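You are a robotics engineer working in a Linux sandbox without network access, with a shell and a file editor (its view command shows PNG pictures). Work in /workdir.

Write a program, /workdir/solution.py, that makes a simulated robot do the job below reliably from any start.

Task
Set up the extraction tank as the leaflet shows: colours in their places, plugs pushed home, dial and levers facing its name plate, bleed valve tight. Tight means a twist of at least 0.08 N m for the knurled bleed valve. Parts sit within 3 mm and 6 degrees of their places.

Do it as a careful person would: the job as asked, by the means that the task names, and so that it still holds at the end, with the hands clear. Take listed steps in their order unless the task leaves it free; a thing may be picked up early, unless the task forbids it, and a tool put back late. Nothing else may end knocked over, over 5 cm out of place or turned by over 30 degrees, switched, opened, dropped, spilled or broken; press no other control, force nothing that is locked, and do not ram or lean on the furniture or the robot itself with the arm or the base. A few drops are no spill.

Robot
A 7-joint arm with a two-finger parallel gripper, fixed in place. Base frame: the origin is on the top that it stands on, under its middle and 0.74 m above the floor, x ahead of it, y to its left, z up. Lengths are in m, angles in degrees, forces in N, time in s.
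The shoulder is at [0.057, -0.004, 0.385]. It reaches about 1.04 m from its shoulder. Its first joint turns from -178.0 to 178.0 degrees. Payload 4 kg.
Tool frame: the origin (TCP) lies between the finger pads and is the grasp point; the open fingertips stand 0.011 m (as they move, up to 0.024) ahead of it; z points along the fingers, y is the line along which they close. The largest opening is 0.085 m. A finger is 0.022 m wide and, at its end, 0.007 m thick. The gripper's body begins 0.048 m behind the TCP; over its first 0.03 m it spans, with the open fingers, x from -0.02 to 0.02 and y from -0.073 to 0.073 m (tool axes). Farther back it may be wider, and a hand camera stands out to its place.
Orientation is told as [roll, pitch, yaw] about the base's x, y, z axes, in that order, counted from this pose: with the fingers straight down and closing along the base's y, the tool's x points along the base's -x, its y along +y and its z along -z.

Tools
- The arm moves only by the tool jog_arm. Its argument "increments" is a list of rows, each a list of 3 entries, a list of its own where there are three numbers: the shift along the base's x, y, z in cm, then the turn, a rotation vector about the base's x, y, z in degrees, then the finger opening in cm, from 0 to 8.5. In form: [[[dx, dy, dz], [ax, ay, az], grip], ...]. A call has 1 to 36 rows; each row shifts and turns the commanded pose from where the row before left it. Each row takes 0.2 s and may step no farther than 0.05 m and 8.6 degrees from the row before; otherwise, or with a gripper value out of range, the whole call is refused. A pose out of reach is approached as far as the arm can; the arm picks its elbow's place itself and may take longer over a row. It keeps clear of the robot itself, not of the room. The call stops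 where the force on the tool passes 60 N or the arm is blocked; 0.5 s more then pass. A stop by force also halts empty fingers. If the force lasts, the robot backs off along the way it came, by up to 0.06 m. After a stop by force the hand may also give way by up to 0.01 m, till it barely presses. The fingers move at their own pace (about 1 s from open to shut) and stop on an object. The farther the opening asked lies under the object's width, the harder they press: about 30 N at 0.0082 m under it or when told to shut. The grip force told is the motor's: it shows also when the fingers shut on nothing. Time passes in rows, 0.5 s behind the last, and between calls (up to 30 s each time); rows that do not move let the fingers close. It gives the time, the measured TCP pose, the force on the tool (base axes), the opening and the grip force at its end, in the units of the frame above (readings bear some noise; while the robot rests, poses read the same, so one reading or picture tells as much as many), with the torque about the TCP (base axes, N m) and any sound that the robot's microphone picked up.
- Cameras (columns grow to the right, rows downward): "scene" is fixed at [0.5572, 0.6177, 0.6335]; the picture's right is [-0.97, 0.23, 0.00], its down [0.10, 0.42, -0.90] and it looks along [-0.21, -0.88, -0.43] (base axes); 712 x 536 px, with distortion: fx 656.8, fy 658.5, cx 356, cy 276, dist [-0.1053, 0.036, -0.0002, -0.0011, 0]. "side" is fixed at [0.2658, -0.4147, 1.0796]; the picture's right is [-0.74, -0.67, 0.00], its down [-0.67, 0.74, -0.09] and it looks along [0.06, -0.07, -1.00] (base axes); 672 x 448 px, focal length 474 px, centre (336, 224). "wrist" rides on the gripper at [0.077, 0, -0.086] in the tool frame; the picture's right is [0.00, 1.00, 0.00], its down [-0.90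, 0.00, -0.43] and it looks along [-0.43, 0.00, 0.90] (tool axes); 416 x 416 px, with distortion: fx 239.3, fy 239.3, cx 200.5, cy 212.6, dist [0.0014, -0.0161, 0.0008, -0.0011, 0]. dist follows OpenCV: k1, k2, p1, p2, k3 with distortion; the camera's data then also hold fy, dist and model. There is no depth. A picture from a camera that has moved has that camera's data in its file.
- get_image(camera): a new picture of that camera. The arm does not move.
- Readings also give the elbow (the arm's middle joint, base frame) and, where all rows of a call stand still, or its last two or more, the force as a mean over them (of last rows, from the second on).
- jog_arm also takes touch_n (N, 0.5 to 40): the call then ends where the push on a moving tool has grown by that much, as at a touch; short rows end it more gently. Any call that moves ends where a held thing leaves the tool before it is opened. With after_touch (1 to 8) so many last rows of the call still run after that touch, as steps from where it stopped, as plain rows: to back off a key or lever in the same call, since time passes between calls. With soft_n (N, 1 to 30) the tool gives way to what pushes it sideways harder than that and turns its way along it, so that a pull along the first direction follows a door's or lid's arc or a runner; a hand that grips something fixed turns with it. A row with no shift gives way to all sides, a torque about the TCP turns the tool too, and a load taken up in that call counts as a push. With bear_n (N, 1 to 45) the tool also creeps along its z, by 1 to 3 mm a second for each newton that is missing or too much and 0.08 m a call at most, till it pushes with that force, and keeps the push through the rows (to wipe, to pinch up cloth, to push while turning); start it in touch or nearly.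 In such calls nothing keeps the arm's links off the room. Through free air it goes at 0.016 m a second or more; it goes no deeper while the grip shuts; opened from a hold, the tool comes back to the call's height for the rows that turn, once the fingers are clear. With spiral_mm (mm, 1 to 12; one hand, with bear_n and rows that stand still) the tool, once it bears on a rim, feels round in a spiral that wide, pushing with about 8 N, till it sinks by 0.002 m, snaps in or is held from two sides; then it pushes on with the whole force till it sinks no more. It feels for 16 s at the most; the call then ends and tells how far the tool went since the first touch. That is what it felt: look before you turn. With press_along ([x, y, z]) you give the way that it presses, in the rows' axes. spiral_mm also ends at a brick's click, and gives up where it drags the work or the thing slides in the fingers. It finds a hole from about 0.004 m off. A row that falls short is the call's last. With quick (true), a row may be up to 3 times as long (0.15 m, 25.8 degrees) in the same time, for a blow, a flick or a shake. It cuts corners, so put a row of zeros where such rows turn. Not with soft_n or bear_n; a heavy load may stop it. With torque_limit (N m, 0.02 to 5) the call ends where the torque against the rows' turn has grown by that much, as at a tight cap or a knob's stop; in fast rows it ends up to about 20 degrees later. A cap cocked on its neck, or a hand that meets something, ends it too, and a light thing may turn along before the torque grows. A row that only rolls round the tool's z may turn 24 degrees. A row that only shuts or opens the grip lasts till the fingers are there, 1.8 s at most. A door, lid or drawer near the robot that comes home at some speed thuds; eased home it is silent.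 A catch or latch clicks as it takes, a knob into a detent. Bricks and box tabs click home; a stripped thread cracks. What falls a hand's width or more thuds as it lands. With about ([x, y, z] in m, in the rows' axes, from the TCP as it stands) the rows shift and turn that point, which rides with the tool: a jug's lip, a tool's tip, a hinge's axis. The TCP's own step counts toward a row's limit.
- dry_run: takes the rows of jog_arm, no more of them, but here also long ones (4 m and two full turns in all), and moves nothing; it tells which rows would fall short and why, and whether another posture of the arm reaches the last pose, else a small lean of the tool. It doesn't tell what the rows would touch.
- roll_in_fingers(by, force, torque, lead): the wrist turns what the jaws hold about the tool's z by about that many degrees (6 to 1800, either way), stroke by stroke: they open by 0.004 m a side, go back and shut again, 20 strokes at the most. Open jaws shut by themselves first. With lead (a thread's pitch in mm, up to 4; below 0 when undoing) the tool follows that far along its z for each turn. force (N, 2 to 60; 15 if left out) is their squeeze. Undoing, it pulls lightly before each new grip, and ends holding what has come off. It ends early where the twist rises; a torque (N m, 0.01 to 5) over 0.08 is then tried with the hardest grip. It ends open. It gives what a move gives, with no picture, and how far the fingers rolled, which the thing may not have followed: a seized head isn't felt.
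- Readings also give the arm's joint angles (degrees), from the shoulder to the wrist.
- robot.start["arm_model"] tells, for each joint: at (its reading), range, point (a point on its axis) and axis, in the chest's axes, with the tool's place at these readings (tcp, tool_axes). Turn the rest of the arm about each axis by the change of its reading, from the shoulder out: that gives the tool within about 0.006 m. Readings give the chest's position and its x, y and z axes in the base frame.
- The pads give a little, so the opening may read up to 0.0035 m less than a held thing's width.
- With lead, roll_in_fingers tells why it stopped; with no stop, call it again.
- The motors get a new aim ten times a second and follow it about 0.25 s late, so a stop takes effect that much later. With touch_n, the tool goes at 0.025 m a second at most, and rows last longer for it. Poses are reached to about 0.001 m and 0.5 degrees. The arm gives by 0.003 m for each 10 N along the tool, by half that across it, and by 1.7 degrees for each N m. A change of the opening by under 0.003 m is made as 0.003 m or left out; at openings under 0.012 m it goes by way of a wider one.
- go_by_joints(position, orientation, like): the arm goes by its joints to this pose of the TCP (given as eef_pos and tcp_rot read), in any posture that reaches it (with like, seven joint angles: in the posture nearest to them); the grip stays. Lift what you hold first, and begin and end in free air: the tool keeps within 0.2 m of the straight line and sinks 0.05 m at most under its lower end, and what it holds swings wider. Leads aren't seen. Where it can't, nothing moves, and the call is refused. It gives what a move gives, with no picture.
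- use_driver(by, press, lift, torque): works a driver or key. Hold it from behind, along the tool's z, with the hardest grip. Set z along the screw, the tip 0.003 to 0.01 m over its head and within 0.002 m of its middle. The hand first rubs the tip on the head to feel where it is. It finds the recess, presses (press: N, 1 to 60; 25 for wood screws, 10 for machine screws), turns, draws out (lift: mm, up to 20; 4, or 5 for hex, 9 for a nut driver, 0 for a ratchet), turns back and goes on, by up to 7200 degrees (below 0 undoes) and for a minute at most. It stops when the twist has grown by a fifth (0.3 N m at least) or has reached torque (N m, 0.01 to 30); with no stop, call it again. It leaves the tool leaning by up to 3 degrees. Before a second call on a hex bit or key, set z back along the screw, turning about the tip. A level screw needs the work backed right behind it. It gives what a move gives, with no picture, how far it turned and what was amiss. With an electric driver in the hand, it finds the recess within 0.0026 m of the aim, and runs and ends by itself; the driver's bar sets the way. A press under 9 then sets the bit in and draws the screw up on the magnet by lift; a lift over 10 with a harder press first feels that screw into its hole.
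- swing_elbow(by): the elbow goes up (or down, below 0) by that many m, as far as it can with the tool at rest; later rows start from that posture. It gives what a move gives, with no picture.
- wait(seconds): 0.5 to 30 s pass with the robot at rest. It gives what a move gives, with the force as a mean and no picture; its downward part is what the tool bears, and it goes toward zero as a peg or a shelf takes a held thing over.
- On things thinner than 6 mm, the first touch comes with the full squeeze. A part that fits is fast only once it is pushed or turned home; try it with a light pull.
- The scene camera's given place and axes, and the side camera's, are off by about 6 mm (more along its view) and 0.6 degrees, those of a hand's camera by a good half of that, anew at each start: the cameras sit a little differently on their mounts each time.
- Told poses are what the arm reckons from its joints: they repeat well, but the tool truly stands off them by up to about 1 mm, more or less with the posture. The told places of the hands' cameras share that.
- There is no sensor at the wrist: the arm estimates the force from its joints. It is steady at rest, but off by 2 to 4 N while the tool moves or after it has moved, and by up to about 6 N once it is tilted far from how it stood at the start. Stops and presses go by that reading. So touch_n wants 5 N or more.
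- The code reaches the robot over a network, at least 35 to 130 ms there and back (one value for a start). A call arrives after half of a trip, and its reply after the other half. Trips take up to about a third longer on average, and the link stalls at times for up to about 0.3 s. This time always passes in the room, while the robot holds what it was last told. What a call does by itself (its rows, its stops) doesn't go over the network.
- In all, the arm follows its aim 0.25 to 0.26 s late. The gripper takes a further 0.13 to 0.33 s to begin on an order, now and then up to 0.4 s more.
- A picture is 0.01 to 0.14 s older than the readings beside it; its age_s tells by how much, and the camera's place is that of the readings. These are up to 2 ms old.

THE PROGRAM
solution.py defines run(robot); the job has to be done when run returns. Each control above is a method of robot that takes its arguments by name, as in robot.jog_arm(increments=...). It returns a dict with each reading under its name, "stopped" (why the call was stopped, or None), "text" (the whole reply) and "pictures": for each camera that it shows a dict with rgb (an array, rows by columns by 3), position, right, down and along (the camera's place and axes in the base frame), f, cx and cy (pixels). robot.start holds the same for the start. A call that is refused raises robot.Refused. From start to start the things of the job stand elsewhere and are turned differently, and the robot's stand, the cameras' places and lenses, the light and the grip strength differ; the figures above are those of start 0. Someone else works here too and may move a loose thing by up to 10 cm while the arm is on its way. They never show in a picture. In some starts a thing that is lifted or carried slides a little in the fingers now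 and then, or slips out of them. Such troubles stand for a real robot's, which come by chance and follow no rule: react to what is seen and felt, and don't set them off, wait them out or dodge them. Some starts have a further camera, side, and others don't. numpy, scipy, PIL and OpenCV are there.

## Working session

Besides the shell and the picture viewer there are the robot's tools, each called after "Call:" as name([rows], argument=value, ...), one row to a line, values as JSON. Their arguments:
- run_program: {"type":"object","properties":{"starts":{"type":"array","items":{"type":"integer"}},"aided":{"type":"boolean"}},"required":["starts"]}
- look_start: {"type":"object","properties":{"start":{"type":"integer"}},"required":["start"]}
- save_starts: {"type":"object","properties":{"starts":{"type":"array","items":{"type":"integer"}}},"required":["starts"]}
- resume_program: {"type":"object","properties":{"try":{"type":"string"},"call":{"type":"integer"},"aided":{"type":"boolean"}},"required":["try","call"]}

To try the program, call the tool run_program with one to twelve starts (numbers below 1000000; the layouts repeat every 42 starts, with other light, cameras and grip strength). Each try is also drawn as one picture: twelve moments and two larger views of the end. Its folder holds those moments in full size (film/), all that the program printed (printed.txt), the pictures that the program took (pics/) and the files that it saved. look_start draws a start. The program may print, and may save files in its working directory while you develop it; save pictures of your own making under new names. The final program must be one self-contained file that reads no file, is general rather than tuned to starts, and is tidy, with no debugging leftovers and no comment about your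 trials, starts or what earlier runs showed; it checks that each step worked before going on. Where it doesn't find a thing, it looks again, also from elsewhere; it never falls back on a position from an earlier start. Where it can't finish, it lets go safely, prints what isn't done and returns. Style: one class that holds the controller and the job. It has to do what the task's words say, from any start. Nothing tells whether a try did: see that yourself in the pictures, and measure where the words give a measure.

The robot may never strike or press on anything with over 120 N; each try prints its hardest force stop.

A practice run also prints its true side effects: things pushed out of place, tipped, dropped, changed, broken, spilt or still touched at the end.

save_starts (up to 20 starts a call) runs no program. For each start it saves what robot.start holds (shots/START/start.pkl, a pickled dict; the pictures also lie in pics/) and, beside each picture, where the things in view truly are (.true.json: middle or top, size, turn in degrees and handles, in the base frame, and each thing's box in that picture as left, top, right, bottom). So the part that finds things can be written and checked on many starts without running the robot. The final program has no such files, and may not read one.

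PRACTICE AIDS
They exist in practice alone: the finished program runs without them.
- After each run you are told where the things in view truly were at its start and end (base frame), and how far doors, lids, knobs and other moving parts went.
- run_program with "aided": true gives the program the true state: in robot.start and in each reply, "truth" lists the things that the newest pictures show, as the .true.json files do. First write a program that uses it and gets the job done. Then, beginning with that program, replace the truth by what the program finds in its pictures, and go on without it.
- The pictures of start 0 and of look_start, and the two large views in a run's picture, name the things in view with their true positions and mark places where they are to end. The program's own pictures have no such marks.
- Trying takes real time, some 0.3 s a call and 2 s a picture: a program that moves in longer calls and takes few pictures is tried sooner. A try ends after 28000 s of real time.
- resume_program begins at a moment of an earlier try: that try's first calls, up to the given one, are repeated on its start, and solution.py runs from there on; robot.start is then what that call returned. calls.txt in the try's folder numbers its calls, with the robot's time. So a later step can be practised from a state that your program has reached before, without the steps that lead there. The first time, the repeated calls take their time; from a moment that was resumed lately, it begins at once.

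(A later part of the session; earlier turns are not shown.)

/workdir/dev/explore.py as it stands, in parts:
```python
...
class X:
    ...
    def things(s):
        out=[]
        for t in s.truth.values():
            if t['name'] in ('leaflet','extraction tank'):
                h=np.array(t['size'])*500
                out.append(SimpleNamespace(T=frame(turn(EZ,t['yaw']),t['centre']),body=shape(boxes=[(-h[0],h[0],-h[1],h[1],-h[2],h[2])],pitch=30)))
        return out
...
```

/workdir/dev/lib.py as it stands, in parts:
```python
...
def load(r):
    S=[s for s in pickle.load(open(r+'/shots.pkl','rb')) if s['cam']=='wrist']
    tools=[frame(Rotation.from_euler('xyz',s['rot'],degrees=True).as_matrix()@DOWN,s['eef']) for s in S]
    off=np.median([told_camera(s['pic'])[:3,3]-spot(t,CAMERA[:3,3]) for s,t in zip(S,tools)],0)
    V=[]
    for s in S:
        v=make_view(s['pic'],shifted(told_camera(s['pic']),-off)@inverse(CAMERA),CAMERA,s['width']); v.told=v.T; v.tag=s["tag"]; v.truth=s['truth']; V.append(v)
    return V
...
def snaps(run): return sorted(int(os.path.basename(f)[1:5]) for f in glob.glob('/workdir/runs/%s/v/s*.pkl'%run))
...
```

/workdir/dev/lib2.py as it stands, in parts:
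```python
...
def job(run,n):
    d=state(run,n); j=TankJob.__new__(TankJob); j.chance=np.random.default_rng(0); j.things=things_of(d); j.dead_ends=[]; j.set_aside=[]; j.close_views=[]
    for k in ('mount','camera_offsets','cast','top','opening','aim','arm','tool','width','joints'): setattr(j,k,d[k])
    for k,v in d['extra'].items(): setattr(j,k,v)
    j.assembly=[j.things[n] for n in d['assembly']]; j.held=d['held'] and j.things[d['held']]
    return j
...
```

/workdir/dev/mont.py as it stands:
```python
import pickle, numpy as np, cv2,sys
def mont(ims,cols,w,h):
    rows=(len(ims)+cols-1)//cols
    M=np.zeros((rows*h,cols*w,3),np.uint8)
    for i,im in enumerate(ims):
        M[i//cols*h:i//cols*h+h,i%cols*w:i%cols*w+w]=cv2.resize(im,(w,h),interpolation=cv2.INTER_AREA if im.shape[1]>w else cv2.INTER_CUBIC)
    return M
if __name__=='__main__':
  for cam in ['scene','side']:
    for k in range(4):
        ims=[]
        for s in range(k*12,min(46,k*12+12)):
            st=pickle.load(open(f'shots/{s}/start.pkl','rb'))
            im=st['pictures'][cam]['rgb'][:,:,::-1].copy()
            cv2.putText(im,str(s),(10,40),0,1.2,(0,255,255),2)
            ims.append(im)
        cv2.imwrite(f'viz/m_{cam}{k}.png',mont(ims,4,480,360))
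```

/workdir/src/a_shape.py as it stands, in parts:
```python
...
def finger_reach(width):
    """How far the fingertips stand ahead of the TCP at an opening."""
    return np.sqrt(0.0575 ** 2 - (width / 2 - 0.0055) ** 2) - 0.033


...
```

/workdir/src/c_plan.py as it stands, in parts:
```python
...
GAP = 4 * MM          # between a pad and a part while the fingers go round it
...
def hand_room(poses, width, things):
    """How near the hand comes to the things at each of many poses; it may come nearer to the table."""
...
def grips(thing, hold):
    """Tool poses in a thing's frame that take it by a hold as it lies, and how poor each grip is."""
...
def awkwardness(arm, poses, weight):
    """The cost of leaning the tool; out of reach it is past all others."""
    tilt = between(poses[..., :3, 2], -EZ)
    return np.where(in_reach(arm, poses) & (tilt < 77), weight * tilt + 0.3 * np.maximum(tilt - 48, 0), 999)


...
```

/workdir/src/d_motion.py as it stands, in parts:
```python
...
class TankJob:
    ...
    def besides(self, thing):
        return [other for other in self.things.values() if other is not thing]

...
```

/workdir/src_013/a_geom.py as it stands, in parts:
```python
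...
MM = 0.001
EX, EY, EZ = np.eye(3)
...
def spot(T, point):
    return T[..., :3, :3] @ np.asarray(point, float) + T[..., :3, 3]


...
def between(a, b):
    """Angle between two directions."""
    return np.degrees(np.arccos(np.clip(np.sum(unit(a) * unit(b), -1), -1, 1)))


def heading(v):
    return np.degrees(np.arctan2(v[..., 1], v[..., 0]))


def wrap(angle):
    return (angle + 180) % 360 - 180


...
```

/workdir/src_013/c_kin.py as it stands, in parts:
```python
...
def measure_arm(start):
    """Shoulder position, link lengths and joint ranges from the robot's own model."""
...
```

```bash
cd /workdir && cat src/f_job.py dev/spy.py; cat dev/lib2.py; cat dev/t8.py; cat dev/sh.sh dev/cut.sh
```

```text
    # ------------------------------------------------------------ taking and placing

    def ground_for(self, thing):
        """Bare places on the table, in easy reach, where a thing may lie as it does."""
        axis = thing.T[:3, 2]
        rest = from_rotvec(swing(axis, axis * [1, 1, 0] if thing.body.small else EZ)) @ thing.T[:3, :3]
        points = (thing.body.points[::max(1, len(thing.body.points) // 80)] - thing.body.middle) @ rest.T
        steps = np.arange(-0.7, 0.71, 0.02)
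        places = field(steps, steps, 0.5 * MM - points[:, 2].min())
        places = places[(np.abs(np.linalg.norm(places, axis=1) - 0.53) < 0.15) & (bare_round(self.top, places) > 0.04)]
        poses = frame(turn(EZ, np.arange(0, 360, 20)), places[:, None]).reshape(-1, 4, 4)
        spare = bare_round(self.top, carry(poses, points)).min(1)
        poses, spare = poses[spare > 0.01], spare[spare > 0.01]
        spare = np.minimum(spare, clearance(placed(np.c_[points, 0 * points[:, 0]], poses), self.besides(thing), False))
        costs = 30 * np.linalg.norm(poses[:, :3, 3] - middle_of(thing), axis=1) + 500 * np.maximum(0.03 - spare, 0)
        best = spread_out(np.c_[poses[:, :2, 3], 0.1 * poses[:, :2, 0]], -costs - 999 * (spare < 0.01), 0.03, 80)
        poses, costs = poses[best] @ frame(rest, -rest @ thing.body.middle), costs[best]
        for k, T in enumerate(poses):
            axis = T[:3, 2]
            ahead = unit(-EZ - axis * thing.body.small)
            picks = frame(axes(ahead, np.array([axis, -axis]) if thing.body.small else np.array([T[:3, 0], -T[:3, 0]])),
                          spot(T, thing.body.middle) + 0.01 * EZ)
            room = clearance(placed(hand_balls(0.05), picks), self.besides(thing), False)
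            costs[k] += min(min(2 * self.strain(pick) + 1000 * max(0.02 - r, 0), 30) for pick, r in zip(picks, room))
        return make_site(None, poses, costs=costs - costs.min(initial=999))

    def berths_for(self, thing):
        """The board's free holes in which a small thing can stand, away from where it is."""
        board = self.things["board"]
        taken = [other.T[:3, 3] for other in self.loose() if stands(other)]
        holes = [h for radius in thing.body.berths for h in holes_for(board, radius * MM)
                 if all(np.linalg.norm((place - spot(board.T, h[:3, 3]))[:2]) > 0.008 for place in taken)]
        return make_site(board, shifted(all_round(holes, 20), 4 * MM * EZ), (thing.body.berth_depth - 4) * MM) if holes else None

    def choose(self, thing, site, fresh):
        """The next move: a thing to its site, to a hole of the board or to a better place, or a neighbour out of its way."""
        upright = thing.body.small and stands(thing) and not self.held
        berths = self.berths_for(thing) if thing.body.small and not (upright and site) else None
        ground = self.ground_for(thing) if self.held or fresh and not upright else None
        easy, hard = ((site, 30), (berths, 42), (ground, 45)), ((site, 60), (berths, 80), (ground, 80), (site, 90))

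        def first(options, others):
            moves = (place and best_move(self.arm, thing, place, others, worst, self.strain) for place, worst in options)
            return next(filter(None, moves), None)

        others = self.besides(thing)
        move = first(easy, others)
        if move or self.held or not site:
            return move or first(hard, others)
        near = sorted((t for t in self.loose() if t is not thing and t.name not in self.set_aside and apart(t, thing) < 0.03),
                      key=lambda t: apart(t, thing))
        for options in (easy, hard):
            move = options is hard and first(hard, others)
            if move:
                return move
            for group in [[t] for t in near] + [near] * (len(near) > 1):
                if first(options, [other for other in others if not any(other is t for t in group)]):
                    move = next(filter(None, (self.choose(t, None, True) for t in group)), None)
                    if move:
                        return move
        return None

    def take(self, thing, move):
        """Grips a thing and lifts it; tells whether it is in the hand."""
        up, hold = thing.T[:3, 2] if stands(thing) else EZ, move.hold
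        aboves = np.array([shifted(thing.T @ move.grip, rise * up) for rise in (0.05, 0.065, 0.08, 0.1, 0.12)])
        clear = hand_room(aboves, WIDE, self.obstacles()) > 0.012
        if not clear.any() or not self.travel(aboves[clear][0]):
            self.dead_ends.append(thing.T @ move.grip)
            return False
        before, view = thing.T, self.shoot()
        if merit(thing, [view], self.besides(thing)) < 0.5 * thing.merit or not self.confirm(thing, self.close_views + [view]) \
                or gap(before, thing.T)[0] > 3 * MM:
            return False
        pick = thing.T @ move.grip
        if hold.flat:
            pick = frame(axes(pick[:3, 2], np.cross(pick[:3, 1] * [1, 1, 0], pick[:3, 2])), pick[:3, 3] - 3 * MM * EZ)
        pick = shifted(above_table(pick, hold.width), -hold.flat * MM * EZ)
        self.set_opening(hold.span + 2 * GAP)
        self.line(shifted(pick, 0.015 * up))
        self.line(pick, 2.5 * MM, touch_n=10)
        if gap(self.tool, pick)[0] > 3.5 * MM or not self.grip(hold):
            self.dead_ends.append(pick)
            self.let_go(hold.span, up)
            return False
        self.held, thing.hold, thing.hung = thing, hold, -self.tool[2, :3]
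        thing.in_hand = inverse(self.tool) @ thing.T @ move.grip @ inverse(move.settled)
        thing.in_hand[1] = inverse(move.settled)[1]
        thing.in_hand[:3, :3] = Rotation.from_matrix(thing.in_hand[:3, :3]).as_matrix()
        self.line(shifted(self.aim, 0.012 * up), 3 * MM)
        self.line(shifted(self.aim, 0.023 * up))
        self.check_load()
        return True

    def grip(self, hold):
        """Shuts the fingers, and tells whether they have what they should."""
        self.set_opening(hold.width - 0.009)
        return hold.width - 4 * MM < self.width < hold.span + 2 * MM

    def let_go(self, width, up=EZ):
        """Opens the fingers and draws them off."""
        if self.held:
            self.held.in_hand, self.held = None, None
        self.set_opening(max(width, self.width) + 2 * GAP - MM)
        self.line(shifted(self.aim, 0.01 * up), 5 * MM)
        self.line(shifted(self.aim, 0.04 * up))
        self.set_opening(WIDE)

    def tool_for(self, move):
        """The tool's pose that has the held thing at its goal."""
        return goals_of(move.site)[move.goal] @ inverse(self.held.in_hand)

    def put(self, move):
        """Takes the held thing to its goal and lets go of it there; tells whether it got there."""
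        site = move.site
        if not self.travel(shifted(self.tool_for(move), (site.depth + 0.02) * EZ)):
            self.dead_ends.append(self.tool_for(move))
            return False
        view, hover = self.check_load(), self.aim
        if site.base is not None and not self.touch_up(site.base, view):
            return False
        if self.lower(move):
            self.let_go(move.hold.width)
            return True
        self.line(shifted(self.aim, (hover[2, 3] - self.aim[2, 3]) * EZ), 5 * MM)
        self.check_load()
        return False

    def lower(self, move):
        """Lowers the held thing into its place by feel; tells whether it got there."""
        site, thing, T = move.site, self.held, self.tool_for(move)

        def short():
            return self.tool[2, 3] - T[2, 3]

        self.line(shifted(T, (site.depth + 0.016) * EZ), 0.01)
        self.line(shifted(T, -2 * MM * EZ), 2 * MM, touch_n=8)
        if site.base is None:
            if short() > 3 * MM:
                self.line(shifted(T, -2 * MM * EZ), 2 * MM, touch_n=8)
            return True
        if site.screwed:
            return self.screw_in()
        entered = np.clip(site.depth / 2, 3 * MM, 13 * MM)
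        if short() > entered and not thing.fast:
            self.press(site.push or 10, spiral_mm=3)
        if site.push and short() < entered and not thing.fast:
            self.line(shifted(self.aim, -0.014 * EZ), MM, touch_n=32)
        self.line(shifted(self.aim, max(self.reply["wrist_force"][2] - 4, 0) * 0.25 * MM * EZ))
        return thing.fast if site.push else short() < entered

    def screw_in(self):
        """Turns the held thing down its thread till it is tight."""
        thing = self.held
        thing.in_hand, self.held = None, None
        for _ in range(5):
            self.aim = None
            reply = self.note(self.robot.roll_in_fingers(by=1800, force=15, torque=0.12, lead=1))
            thing.fast = bool(reply["stopped"]) or reply["fingers rolled"] < 200
            if thing.fast:
                break
        return True

    def is_at(self, thing, site):
        """Whether a thing sits at a site."""
        goals = goals_of(site)
        shifts = np.linalg.norm(spot(goals, thing.body.middle) - middle_of(thing), axis=1)
        turns = np.maximum(between(goals[:, :3, 2], thing.T[:3, 2]), between(goals[:, :3, 0], thing.T[:3, 0]) * (not thing.body.round))
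        return np.any((shifts < 3 * MM) & (turns < 5))

    def is_home(self, name, site):
        """Looks for a thing, and tells whether it is at its site, and fast there if it has to be."""
        thing = self.things.get(name)
        if thing and thing.fast:
            self.look_closely(thing)
        else:
            thing = self.locate(name)
        if np.linalg.norm(middle_of(thing) - spot(goals_of(site)[0], thing.body.middle)) < 0.03:
            self.confirm(site.base, self.close_views)
        return thing.fast if site.push or site.screwed else self.is_at(thing, site)

    def carry_out(self, move):
        """Makes a move, trying again while the thing is in the hand; the move that was made is the result, if any."""
        thing = move.thing
        try:
            if not self.take(thing, move):
                return None
            for misses in range(6):
                if self.put(move):
                    return move
                if move.site.base is not None:
                    self.locate(move.site.base.name)
                move = self.choose(thing, move.site if misses < 2 and move.site.base else None, False)
                if move is None:
                    break
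        except Slipped:
            self.let_go(thing.hold.width)
            self.hunt(thing.name)
            return None
        raise Stuck(f"can't put the {thing.name} down")

    def install(self, name, site):
        """Brings a thing to its site, and sees that it is there."""
        laid = False
        self.set_aside = []
        for _ in range(12):
            if self.is_home(name, site):
                return
            thing = self.things[name]
            move = self.choose(thing, site, not laid) or laid and self.choose(thing, site, True)
            if not move:
                break
            if move.thing is thing:
                move = self.carry_out(move)
                laid = move.site.base is None if move else laid
            else:
                self.set_aside.append(move.thing.name)
                move = self.choose(self.locate(move.thing.name), None, True)
                if move and self.carry_out(move):
                    self.locate(move.thing.name)
        raise Stuck(f"the {name} isn't in its place")

    def sites(self):
        """The steps of the leaflet: each part with its site."""
        def at(*place):
            return frame(p=np.array(place) * MM)

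        tank, rack, lid = (self.things[name] for name in ("tank", "rack", "lid"))
        return {
            "rack": make_site(tank, all_round(at(0, 0, 10), 180), 0.062),
            **{f"{c} tube": make_site(rack, all_round(at(x, 0, 3)), 0.027) for c, x in zip(COLOURS, ROW)},
            "lid": make_site(tank, at(0, 0, 65), 0.008),
            "gauge": make_site(lid, at(-66, 33, 19.7), 0.0105, push=26),
            "valve": make_site(lid, all_round(at(66, 33, 20)), 0.01, screwed=True),
            **{f"stopcock {k + 1}": make_site(lid, at(x, 0, 21), 0.009, push=26) for k, x in enumerate(ROW)},
            **{f"{c} cartridge": make_site(lid, all_round(at(x, 0, 47.5)), 0.009, push=26) for c, x in zip(COLOURS, ROW)}}

    def assemble(self):
        tank = self.things["tank"]
        for name, site in self.sites().items():
            if self.is_fitted(self.things.get(name)):
                continue
            self.install(name, site)
            thing = self.things[name]
            self.assembly.append(thing)
            if thing.body.small:
                thing.T = goals_of(site)[0]
            else:
                yaw = heading(thing.T[:3, 0]) + 180 * (thing.T[:3, 0] @ tank.T[:3, 0] < 0)
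                thing.T = frame(turn(EZ, yaw), [*thing.T[:2, 3], goals_of(site)[0, 2, 3]])

    def work(self):
        self.survey()
        self.assemble()


import pickle,time,traceback,os
np.set_printoptions(precision=1,suppress=True,linewidth=200)
import re
def brief(t):
    t=re.sub(r'; the commanded pose (is now the measured one|now lies on the row.s line, as far along as the tool got)','',t)
    for a,b in (('the force on the tool changed by as much as was asked','TOUCH'),('it sank and bears again, or is held from two sides','SANK'),('the tool went since the first touch','went'),('stopped in row','stop'),('mean force','mF')): t=t.replace(a,b)
    return t[:300]
class Spy:
    def __init__(s,r,n=0): s.r=r; s.start=r.start; s.Refused=r.Refused; s.n=n; s.log=open('log.txt','w'); s.last=r.start; s.truth=[]; s.job=None; os.makedirs('v',exist_ok=True)
    def say(s,*a): print(*a,file=s.log,flush=True)
    def __getattr__(s,n):
        def f(**kw):
            try: r=getattr(s.r,n)(**kw)
            except s.Refused as e: s.say('REFUSED',n,e); raise
            s.n+=1
            if r.get('truth'): s.truth=r['truth']
            if 'eef_pos' in r:
                s.last=r
                if n!='go_by_joints' or r['stopped']:
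                    o=' '.join('%s=%s'%(k[:5],v) for k,v in kw.items() if k not in('increments','press_along','position','orientation','like'))
                    d=np.sum([q[0] for q in kw['increments']],0)*10 if 'increments' in kw else ''
                    extra=[l for l in r['text'].split('\n') if not l.startswith(('clock','eef_pos','tcp_rot','wrist_','width','grip_f','joint','elbow','chest','truth'))]
                    s.say('    %d %.0fs'%(s.n,r['clock']),n[:4],d,o or '','p',np.array(r['eef_pos'])*1000,'F',np.array(r['wrist_force']),'M',np.array(r['wrist_torque'])*100,'w%.1f g%.0f'%(r['width']*1000,r['grip_force']),brief(' '.join(extra)))
            if n=='roll_in_fingers': s.say('    ROLL',{k:v for k,v in r.items() if k not in ('pictures','text','truth','joint angles','elbow','chest position','chest axes')})
            if n=='get_image':
                pickle.dump(dict(pic=r['pictures'][kw['camera']],truth=r.get('truth'),state=snapshot(s.job,True)),open('v/%04d.pkl'%s.n,'wb'))
            return r
        return f
def snapshot(j,light=False):
    return dict(things={n:(t.T,t.in_hand,t.merit) for n,t in j.things.items()},mount=j.mount,camera_offsets=list(j.camera_offsets),cast=j.cast,top=None if light else j.top,assembly=[t.name for t in j.assembly],held=j.held and j.held.name,opening=j.opening,aim=j.aim,tool=j.tool,width=j.width,joints=j.joints,arm=j.arm,fast=[n for n,t in j.things.items() if t.fast],extra={})
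def restore(j,d):
    j.things={n:make_thing({**BODIES,'stand':STAND,'wall':WALL,'unseen':UNSEEN}[n],T,n) for n,(T,h,m) in d['things'].items()}
    for n,(T,h,m) in d['things'].items(): j.things[n].in_hand=h; j.things[n].merit=m
    for n in d.get('fast',()): j.things[n].fast=True
    j.assembly=[j.things[n] for n in d['assembly']]; j.held=d['held'] and j.things[d['held']]
    for k in ('mount','camera_offsets','cast','top','opening','aim'): setattr(j,k,d[k])
    for k,v in d['extra'].items(): setattr(j,k,v)
TRUE={'board':'cartridge board','tank':'extraction tank','lid':'teal tank lid','rack':'white tube rack','gauge':'vacuum gauge','valve':'knurled bleed valve'}
def true_error(spy,t):
    w=t.name.split(); key=TRUE.get(t.name) or ('white stopcock' if w[0]=='stopcock' else w[0]+(' collection tube' if w[-1]=='tube' else ' sorbent cartridge'))
    c=[q for q in spy.truth if q['name']==key]
    if not c: return ''
    mid=spot(t.T,(t.body.corners.min(0)+t.body.corners.max(0))/2); q=min(c,key=lambda q:np.linalg.norm(mid-q['centre']))
    return 'err %s tilt %.0f/%s yaw %.1f/%s'%((mid-q['centre'])*1000,between(t.T[:3,2],EZ),q['tilt'],heading(t.T[:3,0]),q['yaw'])
def traced(name,before=None,after=None):
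    f=getattr(TankJob,name)
    def g(j,*a,**k):
        if before: before(j,*a,**k)
        r=f(j,*a,**k)
        if after: after(j,r,*a,**k)
        return r
    setattr(TankJob,name,g)
def snap(j,tag):
    j.robot.say('SNAP',j.robot.n,tag,'cpu %.0f'%time.process_time()); pickle.dump(snapshot(j),open('v/s%04d.pkl'%j.robot.n,'wb'))
def describe(j,m,t,*a):
    if m is None: return j.robot.say(' choose none')
    t=m.thing; a=t.T@m.grip; b=goals_of(m.site)[m.goal]@m.grip
    j.robot.say(' choose',t.name,'flat'*m.hold.flat,m.hold.skew or '','->',m.site.base.name if m.site.base else 'ground','cost %.1f w%.1f pick%.0f place%.0f cam%s'%(m.cost,m.hold.width/MM,between(a[:3,2],-EZ),between(b[:3,2],-EZ),'+' if b[2,0]>0 else '-'),'tip',spot(m.grip,[0,0,finger_reach(m.hold.width)])/MM)
traced('search',after=lambda j,r,n,v,*a,**k:j.robot.say('  search',j.robot.n,n,len(v),r,'%.2f'%j.things[n].merit if r else '',true_error(j.robot,j.things[n]) if r else ''))
traced('confirm',after=lambda j,r,t,v:j.robot.say('  confirm',j.robot.n,t.name,len(v),r,'%.2f'%t.merit,true_error(j.robot,t)))
traced('calibrate_on_board',after=lambda j,r,v:j.robot.say('  mount',(inverse(CAMERA)@j.mount)[:3,3]/MM,rotvec((inverse(CAMERA)@j.mount)[:3,:3]).round(2).tolist(),len(r),true_error(j.robot,j.things['board'])))
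traced('look_at',after=lambda j,r,*a,**k:r or j.robot.say('  LOOK FAILED',a[:2]))
traced('travel',after=lambda j,r,*a,**k:r or j.robot.say('  TRAVEL FAILED'))
traced('look_closely',before=lambda j,t:snap(j,'locate '+t.name))
traced('hunt',before=lambda j,n:j.robot.say(' HUNT',n))
traced('choose',after=describe)
traced('take',after=lambda j,r,*a:j.robot.say(' take',r))
traced('lower',before=lambda j,m:(snap(j,'lower'),j.robot.say('  goal',j.tool_for(m)[:3,3]/MM),pickle.dump((m.grip,m.hold,m.goal,m.site.frames,m.site.depth,m.site.push,m.site.screwed,m.site.base and m.site.base.name),open('v/m%04d.pkl'%j.robot.n,'wb'))))
traced('put',after=lambda j,r,*a:j.robot.say(' put',r))
def b5(j,t,v): j._t=t.T
traced('touch_up',before=b5,after=lambda j,r,t,v:j.robot.say('  touch_up',t.name,(t.T-j._t)[:2,3]/MM,'sup %.2f'%support(t,[v],j.besides(t)),true_error(j.robot,t)))
def b4(j): j._h=j.held.in_hand
traced('check_load',before=b4,after=lambda j,r:j.robot.say('  load',j.robot.n,'%.2f'%j.held.merit,'slid',(spot(j.held.in_hand,j.held.body.middle)-spot(j._h,j.held.body.middle))/MM,rotvec(j.held.in_hand[:3,:3]@j._h[:3,:3].T),true_error(j.robot,j.held)))
def resumed(robot,run,call):
    spy=Spy(robot,call); arm=pickle.load(open('/workdir/runs/%s/v/s%04d.pkl'%(run,call),'rb'))
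    robot.start.setdefault('arm_model',None)
    j=TankJob.__new__(TankJob); j.robot=spy; spy.job=j; j.arm=arm['arm']; j.chance=np.random.default_rng(0); restore(j,arm); j.dead_ends=[]; j.set_aside=[]; j.close_views=[]; j.tool,j.width,j.joints=arm['tool'],arm['width'],arm['joints']
    m=None; p='/workdir/runs/%s/v/m%04d.pkl'%(run,call)
    if os.path.exists(p):
        g,w,goal,fr,depth,push,screwed,base=pickle.load(open(p,'rb')); j.held.hold=w; m=SimpleNamespace(grip=g,hold=w,goal=goal,site=make_site(base and j.things[base],fr,depth,0,push,screwed))
    return j,m
def guarded(j,f):
    try: f()
    except Exception: j.robot.say(traceback.format_exc()); print(traceback.format_exc()[-400:])
    snap(j,'end')
def run(robot):
    spy=Spy(robot); j=spy.job=TankJob(spy); guarded(j,j.work)
import pickle,sys,glob,os,time
exec(open('/workdir/dev/lib.py').read())
exec(''.join(open(f).read() for f in sorted(glob.glob('/workdir/src/[d-f]*.py'))))
def job(run,n):
    d=state(run,n); j=TankJob.__new__(TankJob); j.chance=np.random.default_rng(0); j.things=things_of(d); j.dead_ends=[]; j.set_aside=[]; j.close_views=[]
    for k in ('mount','camera_offsets','cast','top','opening','aim','arm','tool','width','joints'): setattr(j,k,d[k])
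    for k,v in d['extra'].items(): setattr(j,k,v)
    j.assembly=[j.things[n] for n in d['assembly']]; j.held=d['held'] and j.things[d['held']]
    return j
def P(*p): return frame(p=np.array(p)*MM)
def desc(m,t):
    if m is None: return 'none'
    t=m.thing; a=t.T@m.grip; b=goals_of(m.site)[m.goal]@m.grip
    return t.name+' > %s cost %.1f w%.1f pick%.0f place%.0f cam%s tip %s'%(m.site.base.name if m.site.base else 'ground',m.cost,m.hold.width/MM,between(a[:3,2],-EZ),between(b[:3,2],-EZ),'+' if b[2,0]>0 else '-',(spot(m.grip,[0,0,finger_reach(m.hold.width)])/MM).round(1))
def job_at(run,n):
    d=pickle.load(open('/workdir/runs/%s/v/%04d.pkl'%(run,n),'rb'))['state']; last=state(run,snaps(run)[-1])
    j=job(run,snaps(run)[-1]); j.things=things_of(d)
    for k in ('opening','aim','tool','width','joints'): setattr(j,k,d[k])
    j.assembly=[j.things[n] for n in d['assembly']]; j.held=d['held'] and j.things[d['held']]
    return j
exec(open('/workdir/dev/lib2.py').read())
for run in sys.argv[1:]:
    j=job(run,snaps(run)[0]); S=j.sites(); j.assembly=[j.things['tank']]
    for name,site in S.items():
        t=j.things[name]; laid=False; j.set_aside=[]
        for k in range(5):
            t0=time.time(); m=j.choose(t,site,not laid); print(name,'tilt %.0f'%between(t.T[:3,2],EZ),desc(m,t),m and 'flat'*m.hold.flat,m and m.hold.skew,'%.1fs'%(time.time()-t0))
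            if not m: break
            m.thing.T=goals_of(m.site)[m.goal]
            if m.thing is t: laid=m.site.base is None
            else: j.set_aside.append(m.thing.name)
            if m.site is site: break
        t.T=goals_of(site)[0]; j.assembly.append(t)
#!/bin/bash
# short log
grep -v "^    [0-9]* [0-9]*s jog_ [^a-z]*p \|confirm.* [23] True\|^SNAP.*lower\|take True\|put True\|touch=10\|  search.*False" runs/$1/log.txt | sed 's/ M \[[^]]*\]//; s/mF: \[[^]]*\]//; s/jog_//; s/  */ /g; s/stopped: .*//' | cut -c1-${2:-150}
#!/bin/bash
# cut.sh RUN PATTERN [after] [nth] : lines from the nth match on
awk -v p="$2" -v n=${3:-30} -v k=${4:-1} '$0~p{c++; if(c==k)s=1} s&&n>0{print; n--}' runs/$1/log.txt | sed 's/ M \[[^]]*\]//; s/mF: \[[^]]*\]//; s/jog_//; s/  */ /g; s/ cpu.*//' | grep -v "s \[0. 0. 0.\] p.*w85" | cut -c1-${5:-140}
```

```bash
cd /workdir && cat dev/lib.py; ls runs | tail -30; ls dev; ls start0/pics; ls runs/014_start0
```

```text
import pickle,sys,glob,os,time
for f in sorted(glob.glob('/workdir/src/*.py')):
    exec(compile(open(f).read(),f,'exec')) if os.path.basename(f)[0] in 'abc' else None
np.set_printoptions(precision=4,suppress=True,linewidth=200)
sys.path.insert(0,'/workdir/dev')
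from mont import mont
def overlay(v,things,centre=None,half=None,size=480,mask=False,gamma=0.7):
    im=(255*(np.clip(v.image[:,:,::-1],0,255)/255.)**gamma).astype(np.uint8)
    if centre is None: c=(v.lens.size-1)/2; half=max(v.lens.size)/2
    else: c=project(v,np.array(centre)[None])[0]
    k=size/(2*half); M=np.array([[k,0,size/2-k*c[0]],[0,k,size/2-k*c[1]]])
    im=cv2.warpAffine(im,M,(size,size),flags=cv2.INTER_CUBIC)
    if mask:
        m=cv2.warpAffine(v.free,M,(size,size)); cv2.drawContours(im,cv2.findContours(m,cv2.RETR_LIST,cv2.CHAIN_APPROX_NONE)[0],-1,(255,0,0),1)
    for t in things:
        P,_=outline(t.body,spot(inverse(t.T),v.T[:3,3])); P=P[visible(v,t,[o for o in things if o is not t],P)]
        for u in project(v,carry(t.T,P))@M[:,:2].T+M[:,2]:
            cv2.circle(im,(int(u[0]*8),int(u[1]*8)),6 if k>2 else 3,(255,0,255),-1,cv2.LINE_AA,3)
    return im
def ortho(v,T,hx,hy,k):
    X,Y=np.meshgrid(np.arange(-hx,hx,1/k),np.arange(hy,-hy,-1/k))
    P=carry(T,np.stack([X,Y,0*X],-1).reshape(-1,3)*MM).reshape(X.shape+(3,))
    return (255*(sample(v.image,project(v,P))[:,:,::-1]/255.)**.6).astype(np.uint8)
RUNS=sorted(glob.glob('/workdir/runs/009*')+glob.glob('/workdir/runs/010*'),key=lambda r:int(r.split('start')[1]))
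def load(r):
    S=[s for s in pickle.load(open(r+'/shots.pkl','rb')) if s['cam']=='wrist']
    tools=[frame(Rotation.from_euler('xyz',s['rot'],degrees=True).as_matrix()@DOWN,s['eef']) for s in S]
    off=np.median([told_camera(s['pic'])[:3,3]-spot(t,CAMERA[:3,3]) for s,t in zip(S,tools)],0)
    V=[]
    for s in S:
        v=make_view(s['pic'],shifted(told_camera(s['pic']),-off)@inverse(CAMERA),CAMERA,s['width']); v.told=v.T; v.tag=s["tag"]; v.truth=s['truth']; V.append(v)
    return V
def truth_of(V):
    out={}
    for v in V:
        for t in v.truth or []:
            k=t['name']
            if k=='white stopcock':
                k=next((n for n,o in out.items() if 'stopcock' in n and np.linalg.norm(np.subtract(o['centre'],t['centre']))<0.008),'white stopcock %d'%sum('white stopcock' in n for n in out))
            out.setdefault(k,t)
    return out
def things_of(d):
    out={}
    for n,(T,h,m) in d['things'].items():
        t=out[n]=make_thing({**BODIES,'stand':STAND,'wall':WALL,'unseen':UNSEEN}[n],T,n); t.in_hand=h; t.merit=m
    return out
def calls(run): return sorted(int(os.path.basename(f)[:4]) for f in glob.glob('/workdir/runs/%s/v/[0-9]*.pkl'%run))
def snaps(run): return sorted(int(os.path.basename(f)[1:5]) for f in glob.glob('/workdir/runs/%s/v/s*.pkl'%run))
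def state(run,n): return pickle.load(open('/workdir/runs/%s/v/s%04d.pkl'%(run,n),'rb'))
def shot(run,n,mount=None,maps=True):
    d=pickle.load(open('/workdir/runs/%s/v/%04d.pkl'%(run,n),'rb')); st=d['state']; told=told_camera(d['pic']); last=state(run,snaps(run)[-1])
    tool=shifted(told,-np.median(last['camera_offsets'],0))@inverse(CAMERA)
    v=make_view(d['pic'],tool,last['mount'] if mount is None else mount,st['width']); v.truth=d['truth']; v.state=st; v.n=n; v.things=things_of(st)
    if maps: v.maps=colour_maps(v,last['cast'])
    return v
def after(run,n):
    """things as known after picture n"""
    c=[k for k in calls(run) if k>n]; s=[k for k in snaps(run) if k>=n]
    if s and (not c or s[0]<c[0]): return things_of(state(run,s[0]))
    return things_of(pickle.load(open('/workdir/runs/%s/v/%04d.pkl'%(run,c[0]),'rb'))['state'])
def label(im,t): cv2.putText(im,str(t),(4,16),0,.55,(0,0,255),1,cv2.LINE_AA); return im
009_start22
010_start12
010_start16
010_start2
010_start23
010_start24
010_start29
010_start30
010_start33
010_start7
010_start9
011_start0
011_start21
012_start2
012_start27
013_start2
013_start27
014_start0
014_start1
014_start13
014_start17
014_start2
014_start21
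014_start24
014_start27
014_start34
014_start5
014_start7
014_start9
015_start34
D_new.pkl
base.py
calib_small.py
collect.py
cut.sh
dims.py
dims2.py
dims3.py
explore.py
leaf.py
lib.py
lib2.py
mk.sh
models.py
mont.py
moves.py
sh.sh
show.py
spy.py
store.pkl
store0.pkl
store1.pkl
survey.py
t1.py
t10.py
t11.py
t12.py
t13.py
t2.py
t3.py
t4.py
t5.py
t6.py
t7.py
t8.py
t9.py
t_big.py
t_cal.py
t_he.py
t_moves.py
t_plate.py
t_reach.py
t_reach2.py
t_scene.py
t_small.py
truth.py
x1.py
000_scene.json
000_scene.png
000_side.json
000_side.png
000_wrist.json
000_wrist.png
calls.txt
film
film.png
log.txt
pics
printed.txt
solution.py
v
```

View /workdir/start0/pics/000_scene.png

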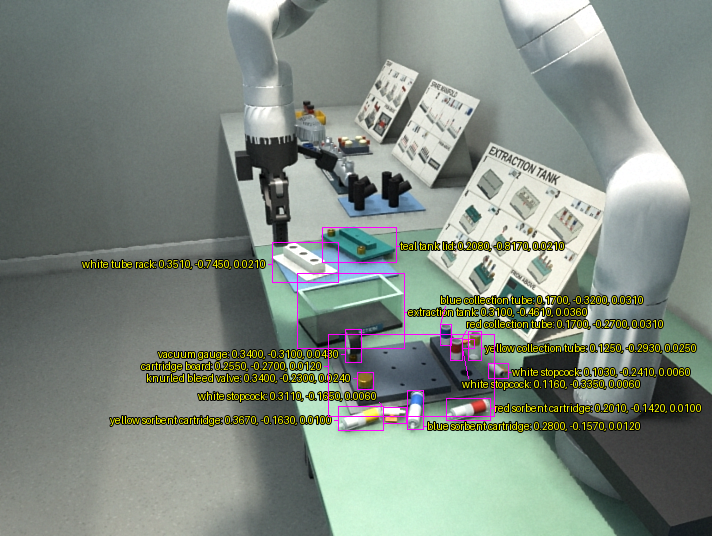

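```bash
cd /workdir && cat dev/x1.py; cat runs/015_start34/log.txt | cut -c1-250 | tail -30
```

```text
def run(robot):
    arm=pickle.load(open('/workdir/runs/014_start34/v/s0026.pkl','rb'))['arm'] if os.path.exists('/workdir/runs/014_start34/v/s0026.pkl') else pickle.load(open(sorted(__import__('glob').glob('/workdir/runs/014_start34/v/s*.pkl'))[0],'rb'))['arm']
    q0=np.array(robot.start['joint angles']); print(q0,robot.start['eef_pos'])
    def go(q):
        T=forward(arm,q[None])[2][0]
        try:
            r=robot.go_by_joints(position=list(T[:3,3]),orientation=list(Rotation.from_matrix(T[:3,:3]@DOWN).as_euler('xyz',degrees=True)),like=list(q))
            return 'ok %s %s'%(np.array(r['joint angles'])-q,r['stopped'] or '')
        except robot.Refused as e: return 'REF'
    for d in ([0,0,0,0,0,0,170],[0,0,0,0,0,0,90],[0,0,0,0,0,0,45],[7.7,-6.7,0,15.5,26.3,8.7,88],[7.7,-6.7,0,15.5,26.3,8.7,0],[7.7,-6.7,0,15.5,0,8.7,88],[7.7,-6.7,0,15.5,26.3,8.7,40],[15,-13.5,0,31,52,17,176]):
        r=go(q0+d); print(d,r)
        if r!='REF': print(' back',go(q0))cat: runs/015_start34/log.txt: No such file or directory
```

```bash
cd /workdir && dev/cut.sh 014_start2 "choose rack" 30 1 170; echo ------; dev/cut.sh 014_start5 "choose lid" 30 1 170
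```

```text
 choose rack -> ground cost 12.0 w32.0 pick39 place35 cam+ tip [-1.7 0. 14.5]
 confirm 31 rack 3 True 1.27 err [1.7 0.1 0.8] tilt 0/0 yaw -178.4/-178.0
 take False
SNAP 31 locate rack
 confirm 35 rack 2 True 1.29 err [1.6 0.6 1.1] tilt 0/0 yaw -178.3/-178.0
 choose rack -> ground cost 13.0 w32.0 pick40 place40 cam+ tip [-8.5 -0. 19.1]
 confirm 37 rack 3 True 1.27 err [1.4 0.4 1.2] tilt 0/0 yaw -178.4/-178.0
 38 165s [0. 0. 0.] p [825.7 437.4 93.6] F [ 0.4 -2. -1. ] w39.9 g0 
 39 166s [ -0.1 -0.1 -34.9] p [825.9 437.1 59.6] F [ 1.7 -1.9 0.7] w39.9 g0 
 40 168s [ 0. 0. -15.] touch=10 p [825.3 437. 44.3] F [ 0.9 -0.9 1.1] w39.9 g0 
 41 169s [0. 0. 0.] p [825.4 437. 44.4] F [ 0.9 -0.8 1.4] w32.0 g24 
 42 171s [-0. -0. 12.] p [825.3 436.8 56.4] F [ 1. -1.4 -0.7] w32.0 g24 
 43 172s [-0. -0. 23.] p [825.8 437.2 78.9] F [ 1. -0.9 -1.4] w32.0 g24 
 load 44 0.66 slid [-0.3 -0. 0. ] [ 0. -0.2 -0. ] err [ 0.5 -0.5 0.8] tilt 0/0 yaw -178.3/-178.0
 take True
 48 180s [ 0. 0. -6.] p [655. 144.6 58.2] F [ 1. -1.2 0.3] w32.0 g24 
 load 49 0.65 slid [-0.1 0. -0. ] [-0. -0. 0.] err [ 1.3 -0.2 0.3] tilt 0/0 yaw 141.6/142.0
SNAP 49 lower
 goal [654.7 144.1 38. ]
 50 182s [ 0.1 -0.1 -3.9] p [654.6 144.3 54.2] F [ 0.3 -1.1 0.4] w32.0 g24 
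 51 184s [ 0. 0. -18.] touch=8 p [655.7 144.4 37.7] F [-0.4 -1.4 4.5] w32.0 g25 
 52 186s [0. 0. 0.] p [655.7 144.5 37.7] F [-0.2 -1.4 1.4] w38.9 g0 
 53 187s [ 0. 0. 10.] p [654.5 143.9 46.4] F [ 0.1 -0.8 1.3] w38.9 g0 
 54 188s [ 0. 0. 40.] p [654.6 144.2 85.3] F [ 0.5 -0.8 1.5] w38.9 g0 
 55 190s [0. 0. 0.] p [654.3 144.2 86. ] F [ 0.6 -0.6 1.4] w84.8 g0 
 put True
SNAP 55 locate rack
 confirm 59 rack 2 True 1.27 err [0.9 0.3 0.6] tilt 0/0 yaw 141.6/142.0
 choose rack -> tank cost 10.5 w32.0 pick0 place0 cam+ tip [-4. -0. 23.5]
 confirm 61 rack 3 True 1.27 err [1.1 0.3 0.6] tilt 0/0 yaw 141.6/142.0
------
 choose lid -> ground cost 15.8 w26.0 pick20 place20 cam+ tip [15.7 0. 22.1]
 confirm 231 lid 3 True 0.91 err [ 2.2 -0.8 -2.8] tilt 1/0 yaw 130.7/131.0
 take False
SNAP 231 locate lid
 confirm 235 lid 2 True 1.05 err [ 0.6 -0.9 -3.2] tilt 1/0 yaw 131.0/131.0
 choose lid -> ground cost 14.0 w26.0 pick21 place20 cam- tip [ 7.7 0. 22.1]
 confirm 237 lid 3 True 1.01 err [ 0.3 -0.8 -3.2] tilt 0/0 yaw 130.8/131.0
 238 608s [0. 0. 0.] p [ 788.6 -380.4 96.9] F [1.4 0.9 0.1] w34.0 g0 
 239 609s [ 0.1 -0.3 -34.8] p [ 788.5 -380.2 62.3] F [1.1 2. 0.4] w34.0 g0 
 240 611s [ 0.1 -0.1 -15. ] touch=10 p [ 788.4 -380.2 47.9] F [0.1 2.9 0.5] w34.0 g0 
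 241 612s [0. 0. 0.] p [ 788.3 -380.2 47.8] F [0. 2.9 0.7] w25.9 g29 
 242 614s [-0.1 0.1 12. ] p [ 788.3 -380.8 59.5] F [ 0.2 1.1 -4. ] w25.9 g29 
 243 615s [-0.2 0.2 23. ] p [ 788.2 -380.4 82.8] F [ 0.3 1.8 -3.4] w25.9 g29 
 load 244 0.36 slid [-0.2 -0.1 -0.1] [-0.1 -0.1 -0. ] err [ 0.2 -1.3 -2.8] tilt 0/0 yaw 130.8/131.0
 take True
 247 622s [ 0. 0. -6.] p [ 589.2 -246.8 57. ] F [ 0.5 1.7 -3.2] w25.9 g29 
 load 248 0.39 slid [-0. -0.1 -0.1] [-0.1 0. 0. ] err [-0.2 -0.5 -2.8] tilt 0/1 yaw 131.0/131.0
SNAP 248 lower
 goal [ 589.3 -247.3 37.3]
 249 624s [ 0.1 0.1 -4.1] p [ 589.1 -247. 52.9] F [ 0.6 2.1 -2.3] w25.9 g29 
 250 626s [ 0. 0. -18.] touch=8 p [ 589.1 -247.2 42.5] F [ 0.6 1.6 -2.2] w25.9 g30 stop 9: TOUCH
 251 628s [ 0.2 -0.1 -7.2] touch=8 p [ 589.2 -247. 42.4] F [ 1.1 1.3 -4. ] w25.9 g29 stop 4: TOUCH
 252 629s [0. 0. 0.] p [ 589.4 -247. 42.5] F [ 1.2 1.6 -1.4] w32.7 g0 
 253 630s [ 0. 0. 10.] p [ 588.8 -247.2 51.9] F [ 0.6 1.4 -0.3] w32.7 g0 
 254 631s [ 0. 0. 40.] p [ 589.1 -247.3 91.8] F [0.8 0.9 0.4] w32.7 g0 
 put True
SNAP 255 locate lid
 confirm 259 lid 2 True 1.21 err [-2.2 1.2 -2. ] tilt 0/0 yaw 130.9/131.0
 choose lid -> tank cost 3.9 w26.0 pick0 place0 cam+ tip [ 0. 0. 20.]
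```

```bash
cd /workdir && cat > dev/t14.py <<'E'
exec(open('/workdir/dev/lib2.py').read())
import json
rows=[]
for d in sorted(glob.glob('/workdir/shots/*'),key=lambda p:int(os.path.basename(p))):
    st=pickle.load(open(d+'/start.pkl','rb')); arm=measure_arm(st); T={}
    for f in glob.glob(d+'/pics/*.true.json'):
        J=json.load(open(f))
        for t in (J if isinstance(J,list) else J['things']): T.setdefault(t['name'],t)
    out=os.path.basename(d)
    for n in ('extraction tank','teal tank lid','white tube rack'):
        if n not in T: out+='  -'; continue
        c=np.array(T[n]['centre']); r=c[:2]-arm.shoulder[:2]
        out+='  %s r%.3f rel%4.0f'%(n.split()[-1],np.linalg.norm(r),wrap(2*(T[n]['yaw']-heading(r)))/2)
    print(out)
print(arm)
E
OMP_NUM_THREADS=1 python dev/t14.py
```

```text
0  tank r0.525 rel  73  lid r0.830 rel  10  rack r0.800 rel   1
1  tank r0.644 rel  30  lid r0.859 rel  67  rack r0.885 rel -32
2  tank r0.630 rel  57  lid r0.808 rel -20  rack r0.886 rel -28
3  tank r0.625 rel  64  lid r0.819 rel  -1  rack r0.875 rel  32
4  tank r0.576 rel  21  lid r0.799 rel -43  rack r0.870 rel  52
5  tank r0.694 rel  58  lid r0.836 rel -21  rack r0.953 rel -18
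6  tank r0.632 rel -80  lid r0.856 rel   6  rack r0.863 rel -30
7  tank r0.649 rel -49  lid r0.825 rel -13  rack r0.839 rel -18
8  tank r0.628 rel   0  lid r0.834 rel  -6  rack r0.886 rel -18
9  tank r0.642 rel  33  lid r0.819 rel -28  rack r0.940 rel -21
10  tank r0.566 rel  27  lid r0.786 rel -20  rack r0.835 rel -28
11  tank r0.611 rel  81  lid r0.800 rel -26  rack r0.890 rel -33
12  tank r0.608 rel  15  lid r0.814 rel -17  rack r0.857 rel -25
13  tank r0.700 rel  67  lid r0.829 rel -13  rack r0.940 rel -28
14  tank r0.615 rel  78  lid r0.788 rel -19  rack r0.813 rel  64
15  tank r0.528 rel -13  lid r0.782 rel  69  rack r0.784 rel -29
16  tank r0.529 rel  85  lid r0.865 rel -21  rack r0.848 rel -29
17  tank r0.645 rel -10  lid r0.849 rel -26  rack r0.916 rel -62
18  tank r0.623 rel  40  lid r0.891 rel  71  rack r0.870 rel -21
19  tank r0.555 rel  55  lid r0.846 rel -20  rack r0.874 rel -45
20  tank r0.620 rel  77  lid r0.812 rel  -2  rack r0.823 rel -10
21  tank r0.551 rel  11  lid r0.771 rel -16  rack r0.810 rel -24
22  tank r0.497 rel  61  lid r0.782 rel  -7  rack r0.861 rel -85
23  tank r0.508 rel -64  lid r0.790 rel -19  rack r0.850 rel  11
24  tank r0.580 rel  85  lid r0.836 rel  -0  rack r0.868 rel   5
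25  tank r0.634 rel  42  lid r0.822 rel -24  rack r0.878 rel -31
26  tank r0.644 rel -51  lid r0.842 rel -13  rack r0.927 rel -71
27  tank r0.594 rel -20  lid r0.875 rel -21  rack r0.863 rel -28
28  tank r0.627 rel -18  lid r0.818 rel -20  rack r0.908 rel -14
29  tank r0.630 rel  61  lid r0.815 rel -15  rack r0.927 rel -61
30  tank r0.618 rel  72  lid r0.816 rel  -7  rack r0.908 rel -38
31  tank r0.625 rel  63  lid r0.830 rel -33  rack r0.932 rel  56
32  tank r0.569 rel -63  lid r0.818 rel -33  rack r0.852 rel -42
33  tank r0.613 rel  86  lid r0.830 rel   5  rack r0.808 rel -15
34  tank r0.491 rel  53  lid r0.793 rel -16  rack r0.837 rel  69
35  tank r0.630 rel  85  lid r0.864 rel -14  rack r0.882 rel -10
36  tank r0.620 rel -21  lid r0.834 rel  -5  rack r0.876 rel   7
37  tank r0.585 rel -10  lid r0.874 rel -12  rack r0.900 rel -19
38  tank r0.651 rel  46  lid r0.801 rel -23  rack r0.883 rel  83
39  tank r0.589 rel -90  lid r0.777 rel -32  rack r0.846 rel -39
40  tank r0.567 rel  36  lid r0.775 rel   2  rack r0.877 rel -28
41  tank r0.528 rel -12  lid r0.767 rel -14  rack r0.898 rel  -1
42  tank r0.524 rel  73  lid r0.830 rel  10  rack r0.800 rel   1
43  tank r0.644 rel  30  lid r0.859 rel  67  rack r0.885 rel -32
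44  tank r0.631 rel  57  lid r0.808 rel -20  rack r0.886 rel -28
45  tank r0.625 rel  64  lid r0.819 rel  -1  rack r0.875 rel  32
namespace(shoulder=array([0.0601, 0.    , 0.3849]), upper=np.float64(0.42076539999999996), fore=np.float64(0.31434213000000005), hand=np.float64(0.3095), range=array([[-175.,  175.],
       [-126.,  126.],
       [-175.,  175.],
       [   2.,  145.],
       [-175.,  175.],
       [-117.,  117.],
       [-175.,  175.]]))
```

```bash
cd /workdir && cat > dev/t15.py <<'E'
exec(open('/workdir/dev/lib2.py').read())
for r in sorted(glob.glob('runs/014*')):
    run=os.path.basename(r); j=job(run,snaps(run)[-1]); T=j.things['tank'].T
    print(run,[ (n,round(float(np.linalg.norm((spot(T,np.array(p)*MM)-j.arm.shoulder)[:2])),3)) for n,p in (('valve',(66,33,0)),('gauge',(-66,33,0)),('l',(-46,0,0)),('r',(46,0,0)))], 'plate faces',round(float(wrap(heading(-T[:3,1])-heading(T[:3,3])))))
E
OMP_NUM_THREADS=1 python dev/t15.py
```

```text
014_start0 [('valve', 0.539), ('gauge', 0.577), ('l', 0.538), ('r', 0.511)] plate faces 157
014_start1 [('valve', 0.606), ('gauge', 0.718), ('l', 0.684), ('r', 0.604)] plate faces 122
014_start13 [('valve', 0.7), ('gauge', 0.647), ('l', 0.684), ('r', 0.72)] plate faces -24
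014_start17 [('valve', 0.717), ('gauge', 0.589), ('l', 0.601), ('r', 0.692)] plate faces -101
014_start2 [('valve', 0.643), ('gauge', 0.573), ('l', 0.611), ('r', 0.658)] plate faces -28
014_start21 [('valve', 0.36), ('gauge', 0.424), ('l', 0.386), ('r', 0.337)] plate faces 146
014_start24 [('valve', 0.556), ('gauge', 0.545), ('l', 0.578), ('r', 0.585)] plate faces -7
014_start27 [('valve', 0.557), ('gauge', 0.689), ('l', 0.668), ('r', 0.576)] plate faces 89
014_start34 [('valve', 0.503), ('gauge', 0.423), ('l', 0.462), ('r', 0.515)] plate faces -38
014_start5 [('valve', 0.706), ('gauge', 0.633), ('l', 0.671), ('r', 0.72)] plate faces -33
014_start7 [('valve', 0.692), ('gauge', 0.597), ('l', 0.587), ('r', 0.656)] plate faces -133
014_start9 [('valve', 0.61), ('gauge', 0.717), ('l', 0.683), ('r', 0.606)] plate faces 126
```

```bash
cd /workdir && cat > dev/t16.py <<'E'
exec(open('/workdir/dev/lib2.py').read())
for run,name in (('014_start1','lid'),('014_start17','rack')):
    j=job(run,snaps(run)[-1]); t=j.things[name]; others=j.besides(t)
    print(run,t.T[:3,3])
    for h in t.body.holds:
        poses,costs=grips(t,h); picks=t.T@poses; aw=awkwardness(j.arm,picks,0.05); ok=aw<900
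        if not ok.any(): print(h.skew,'none in reach',len(poses)); continue
        picks=picks[ok]
        a=hand_room(picks,h.span+2*GAP,[t]); b=hand_room(picks,h.span+2*GAP,others); c=hand_room(picks,h.span+MM,[t]); k=np.minimum(np.minimum(a,b),c).argmax()
        print(h.skew,ok.sum(),'self %.1f others %.1f shut %.1f'%(a[k]/MM,b[k]/MM,c[k]/MM),'tilt %.0f'%between(picks[k,:3,2],-EZ),'tip',spot(poses[ok][k],[0,0,finger_reach(h.width)])/MM,'cost %.1f'%costs[ok][k])
E
OMP_NUM_THREADS=1 python dev/t16.py
```

```text
014_start1 [0.8888 0.2221 0.0066]
0 none in reach 1728
-40 48 self 0.7 others 30.0 shut -1.0 tilt 30 tip [ 1.1491 -0.9642 20.4019] cost 34.6
-30 48 self 1.1 others 27.4 shut -1.2 tilt 35 tip [ 1.4902 -0.8604 20.5425] cost 29.3
-20 18 self -1.4 others 21.4 shut -2.8 tilt 55 tip [ 0.7698 -0.2802 22.4264] cost 33.4
-10 none in reach 196
10 none in reach 196
20 none in reach 188
30 none in reach 196
40 none in reach 184
014_start17 [ 0.9282 -0.2958  0.0052]
0 none in reach 4580
-40 none in reach 568
-30 none in reach 588
-20 none in reach 588
-10 none in reach 576
10 none in reach 576
20 none in reach 588
30 40 self -1.5 others 24.6 shut -3.4 tilt 55 tip [-4.9658 -2.867  21.985 ] cost 24.4
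40 88 self 0.1 others 27.8 shut -2.1 tilt 45 tip [-3.7917 -3.1816 21.0503] cost 29.6
```

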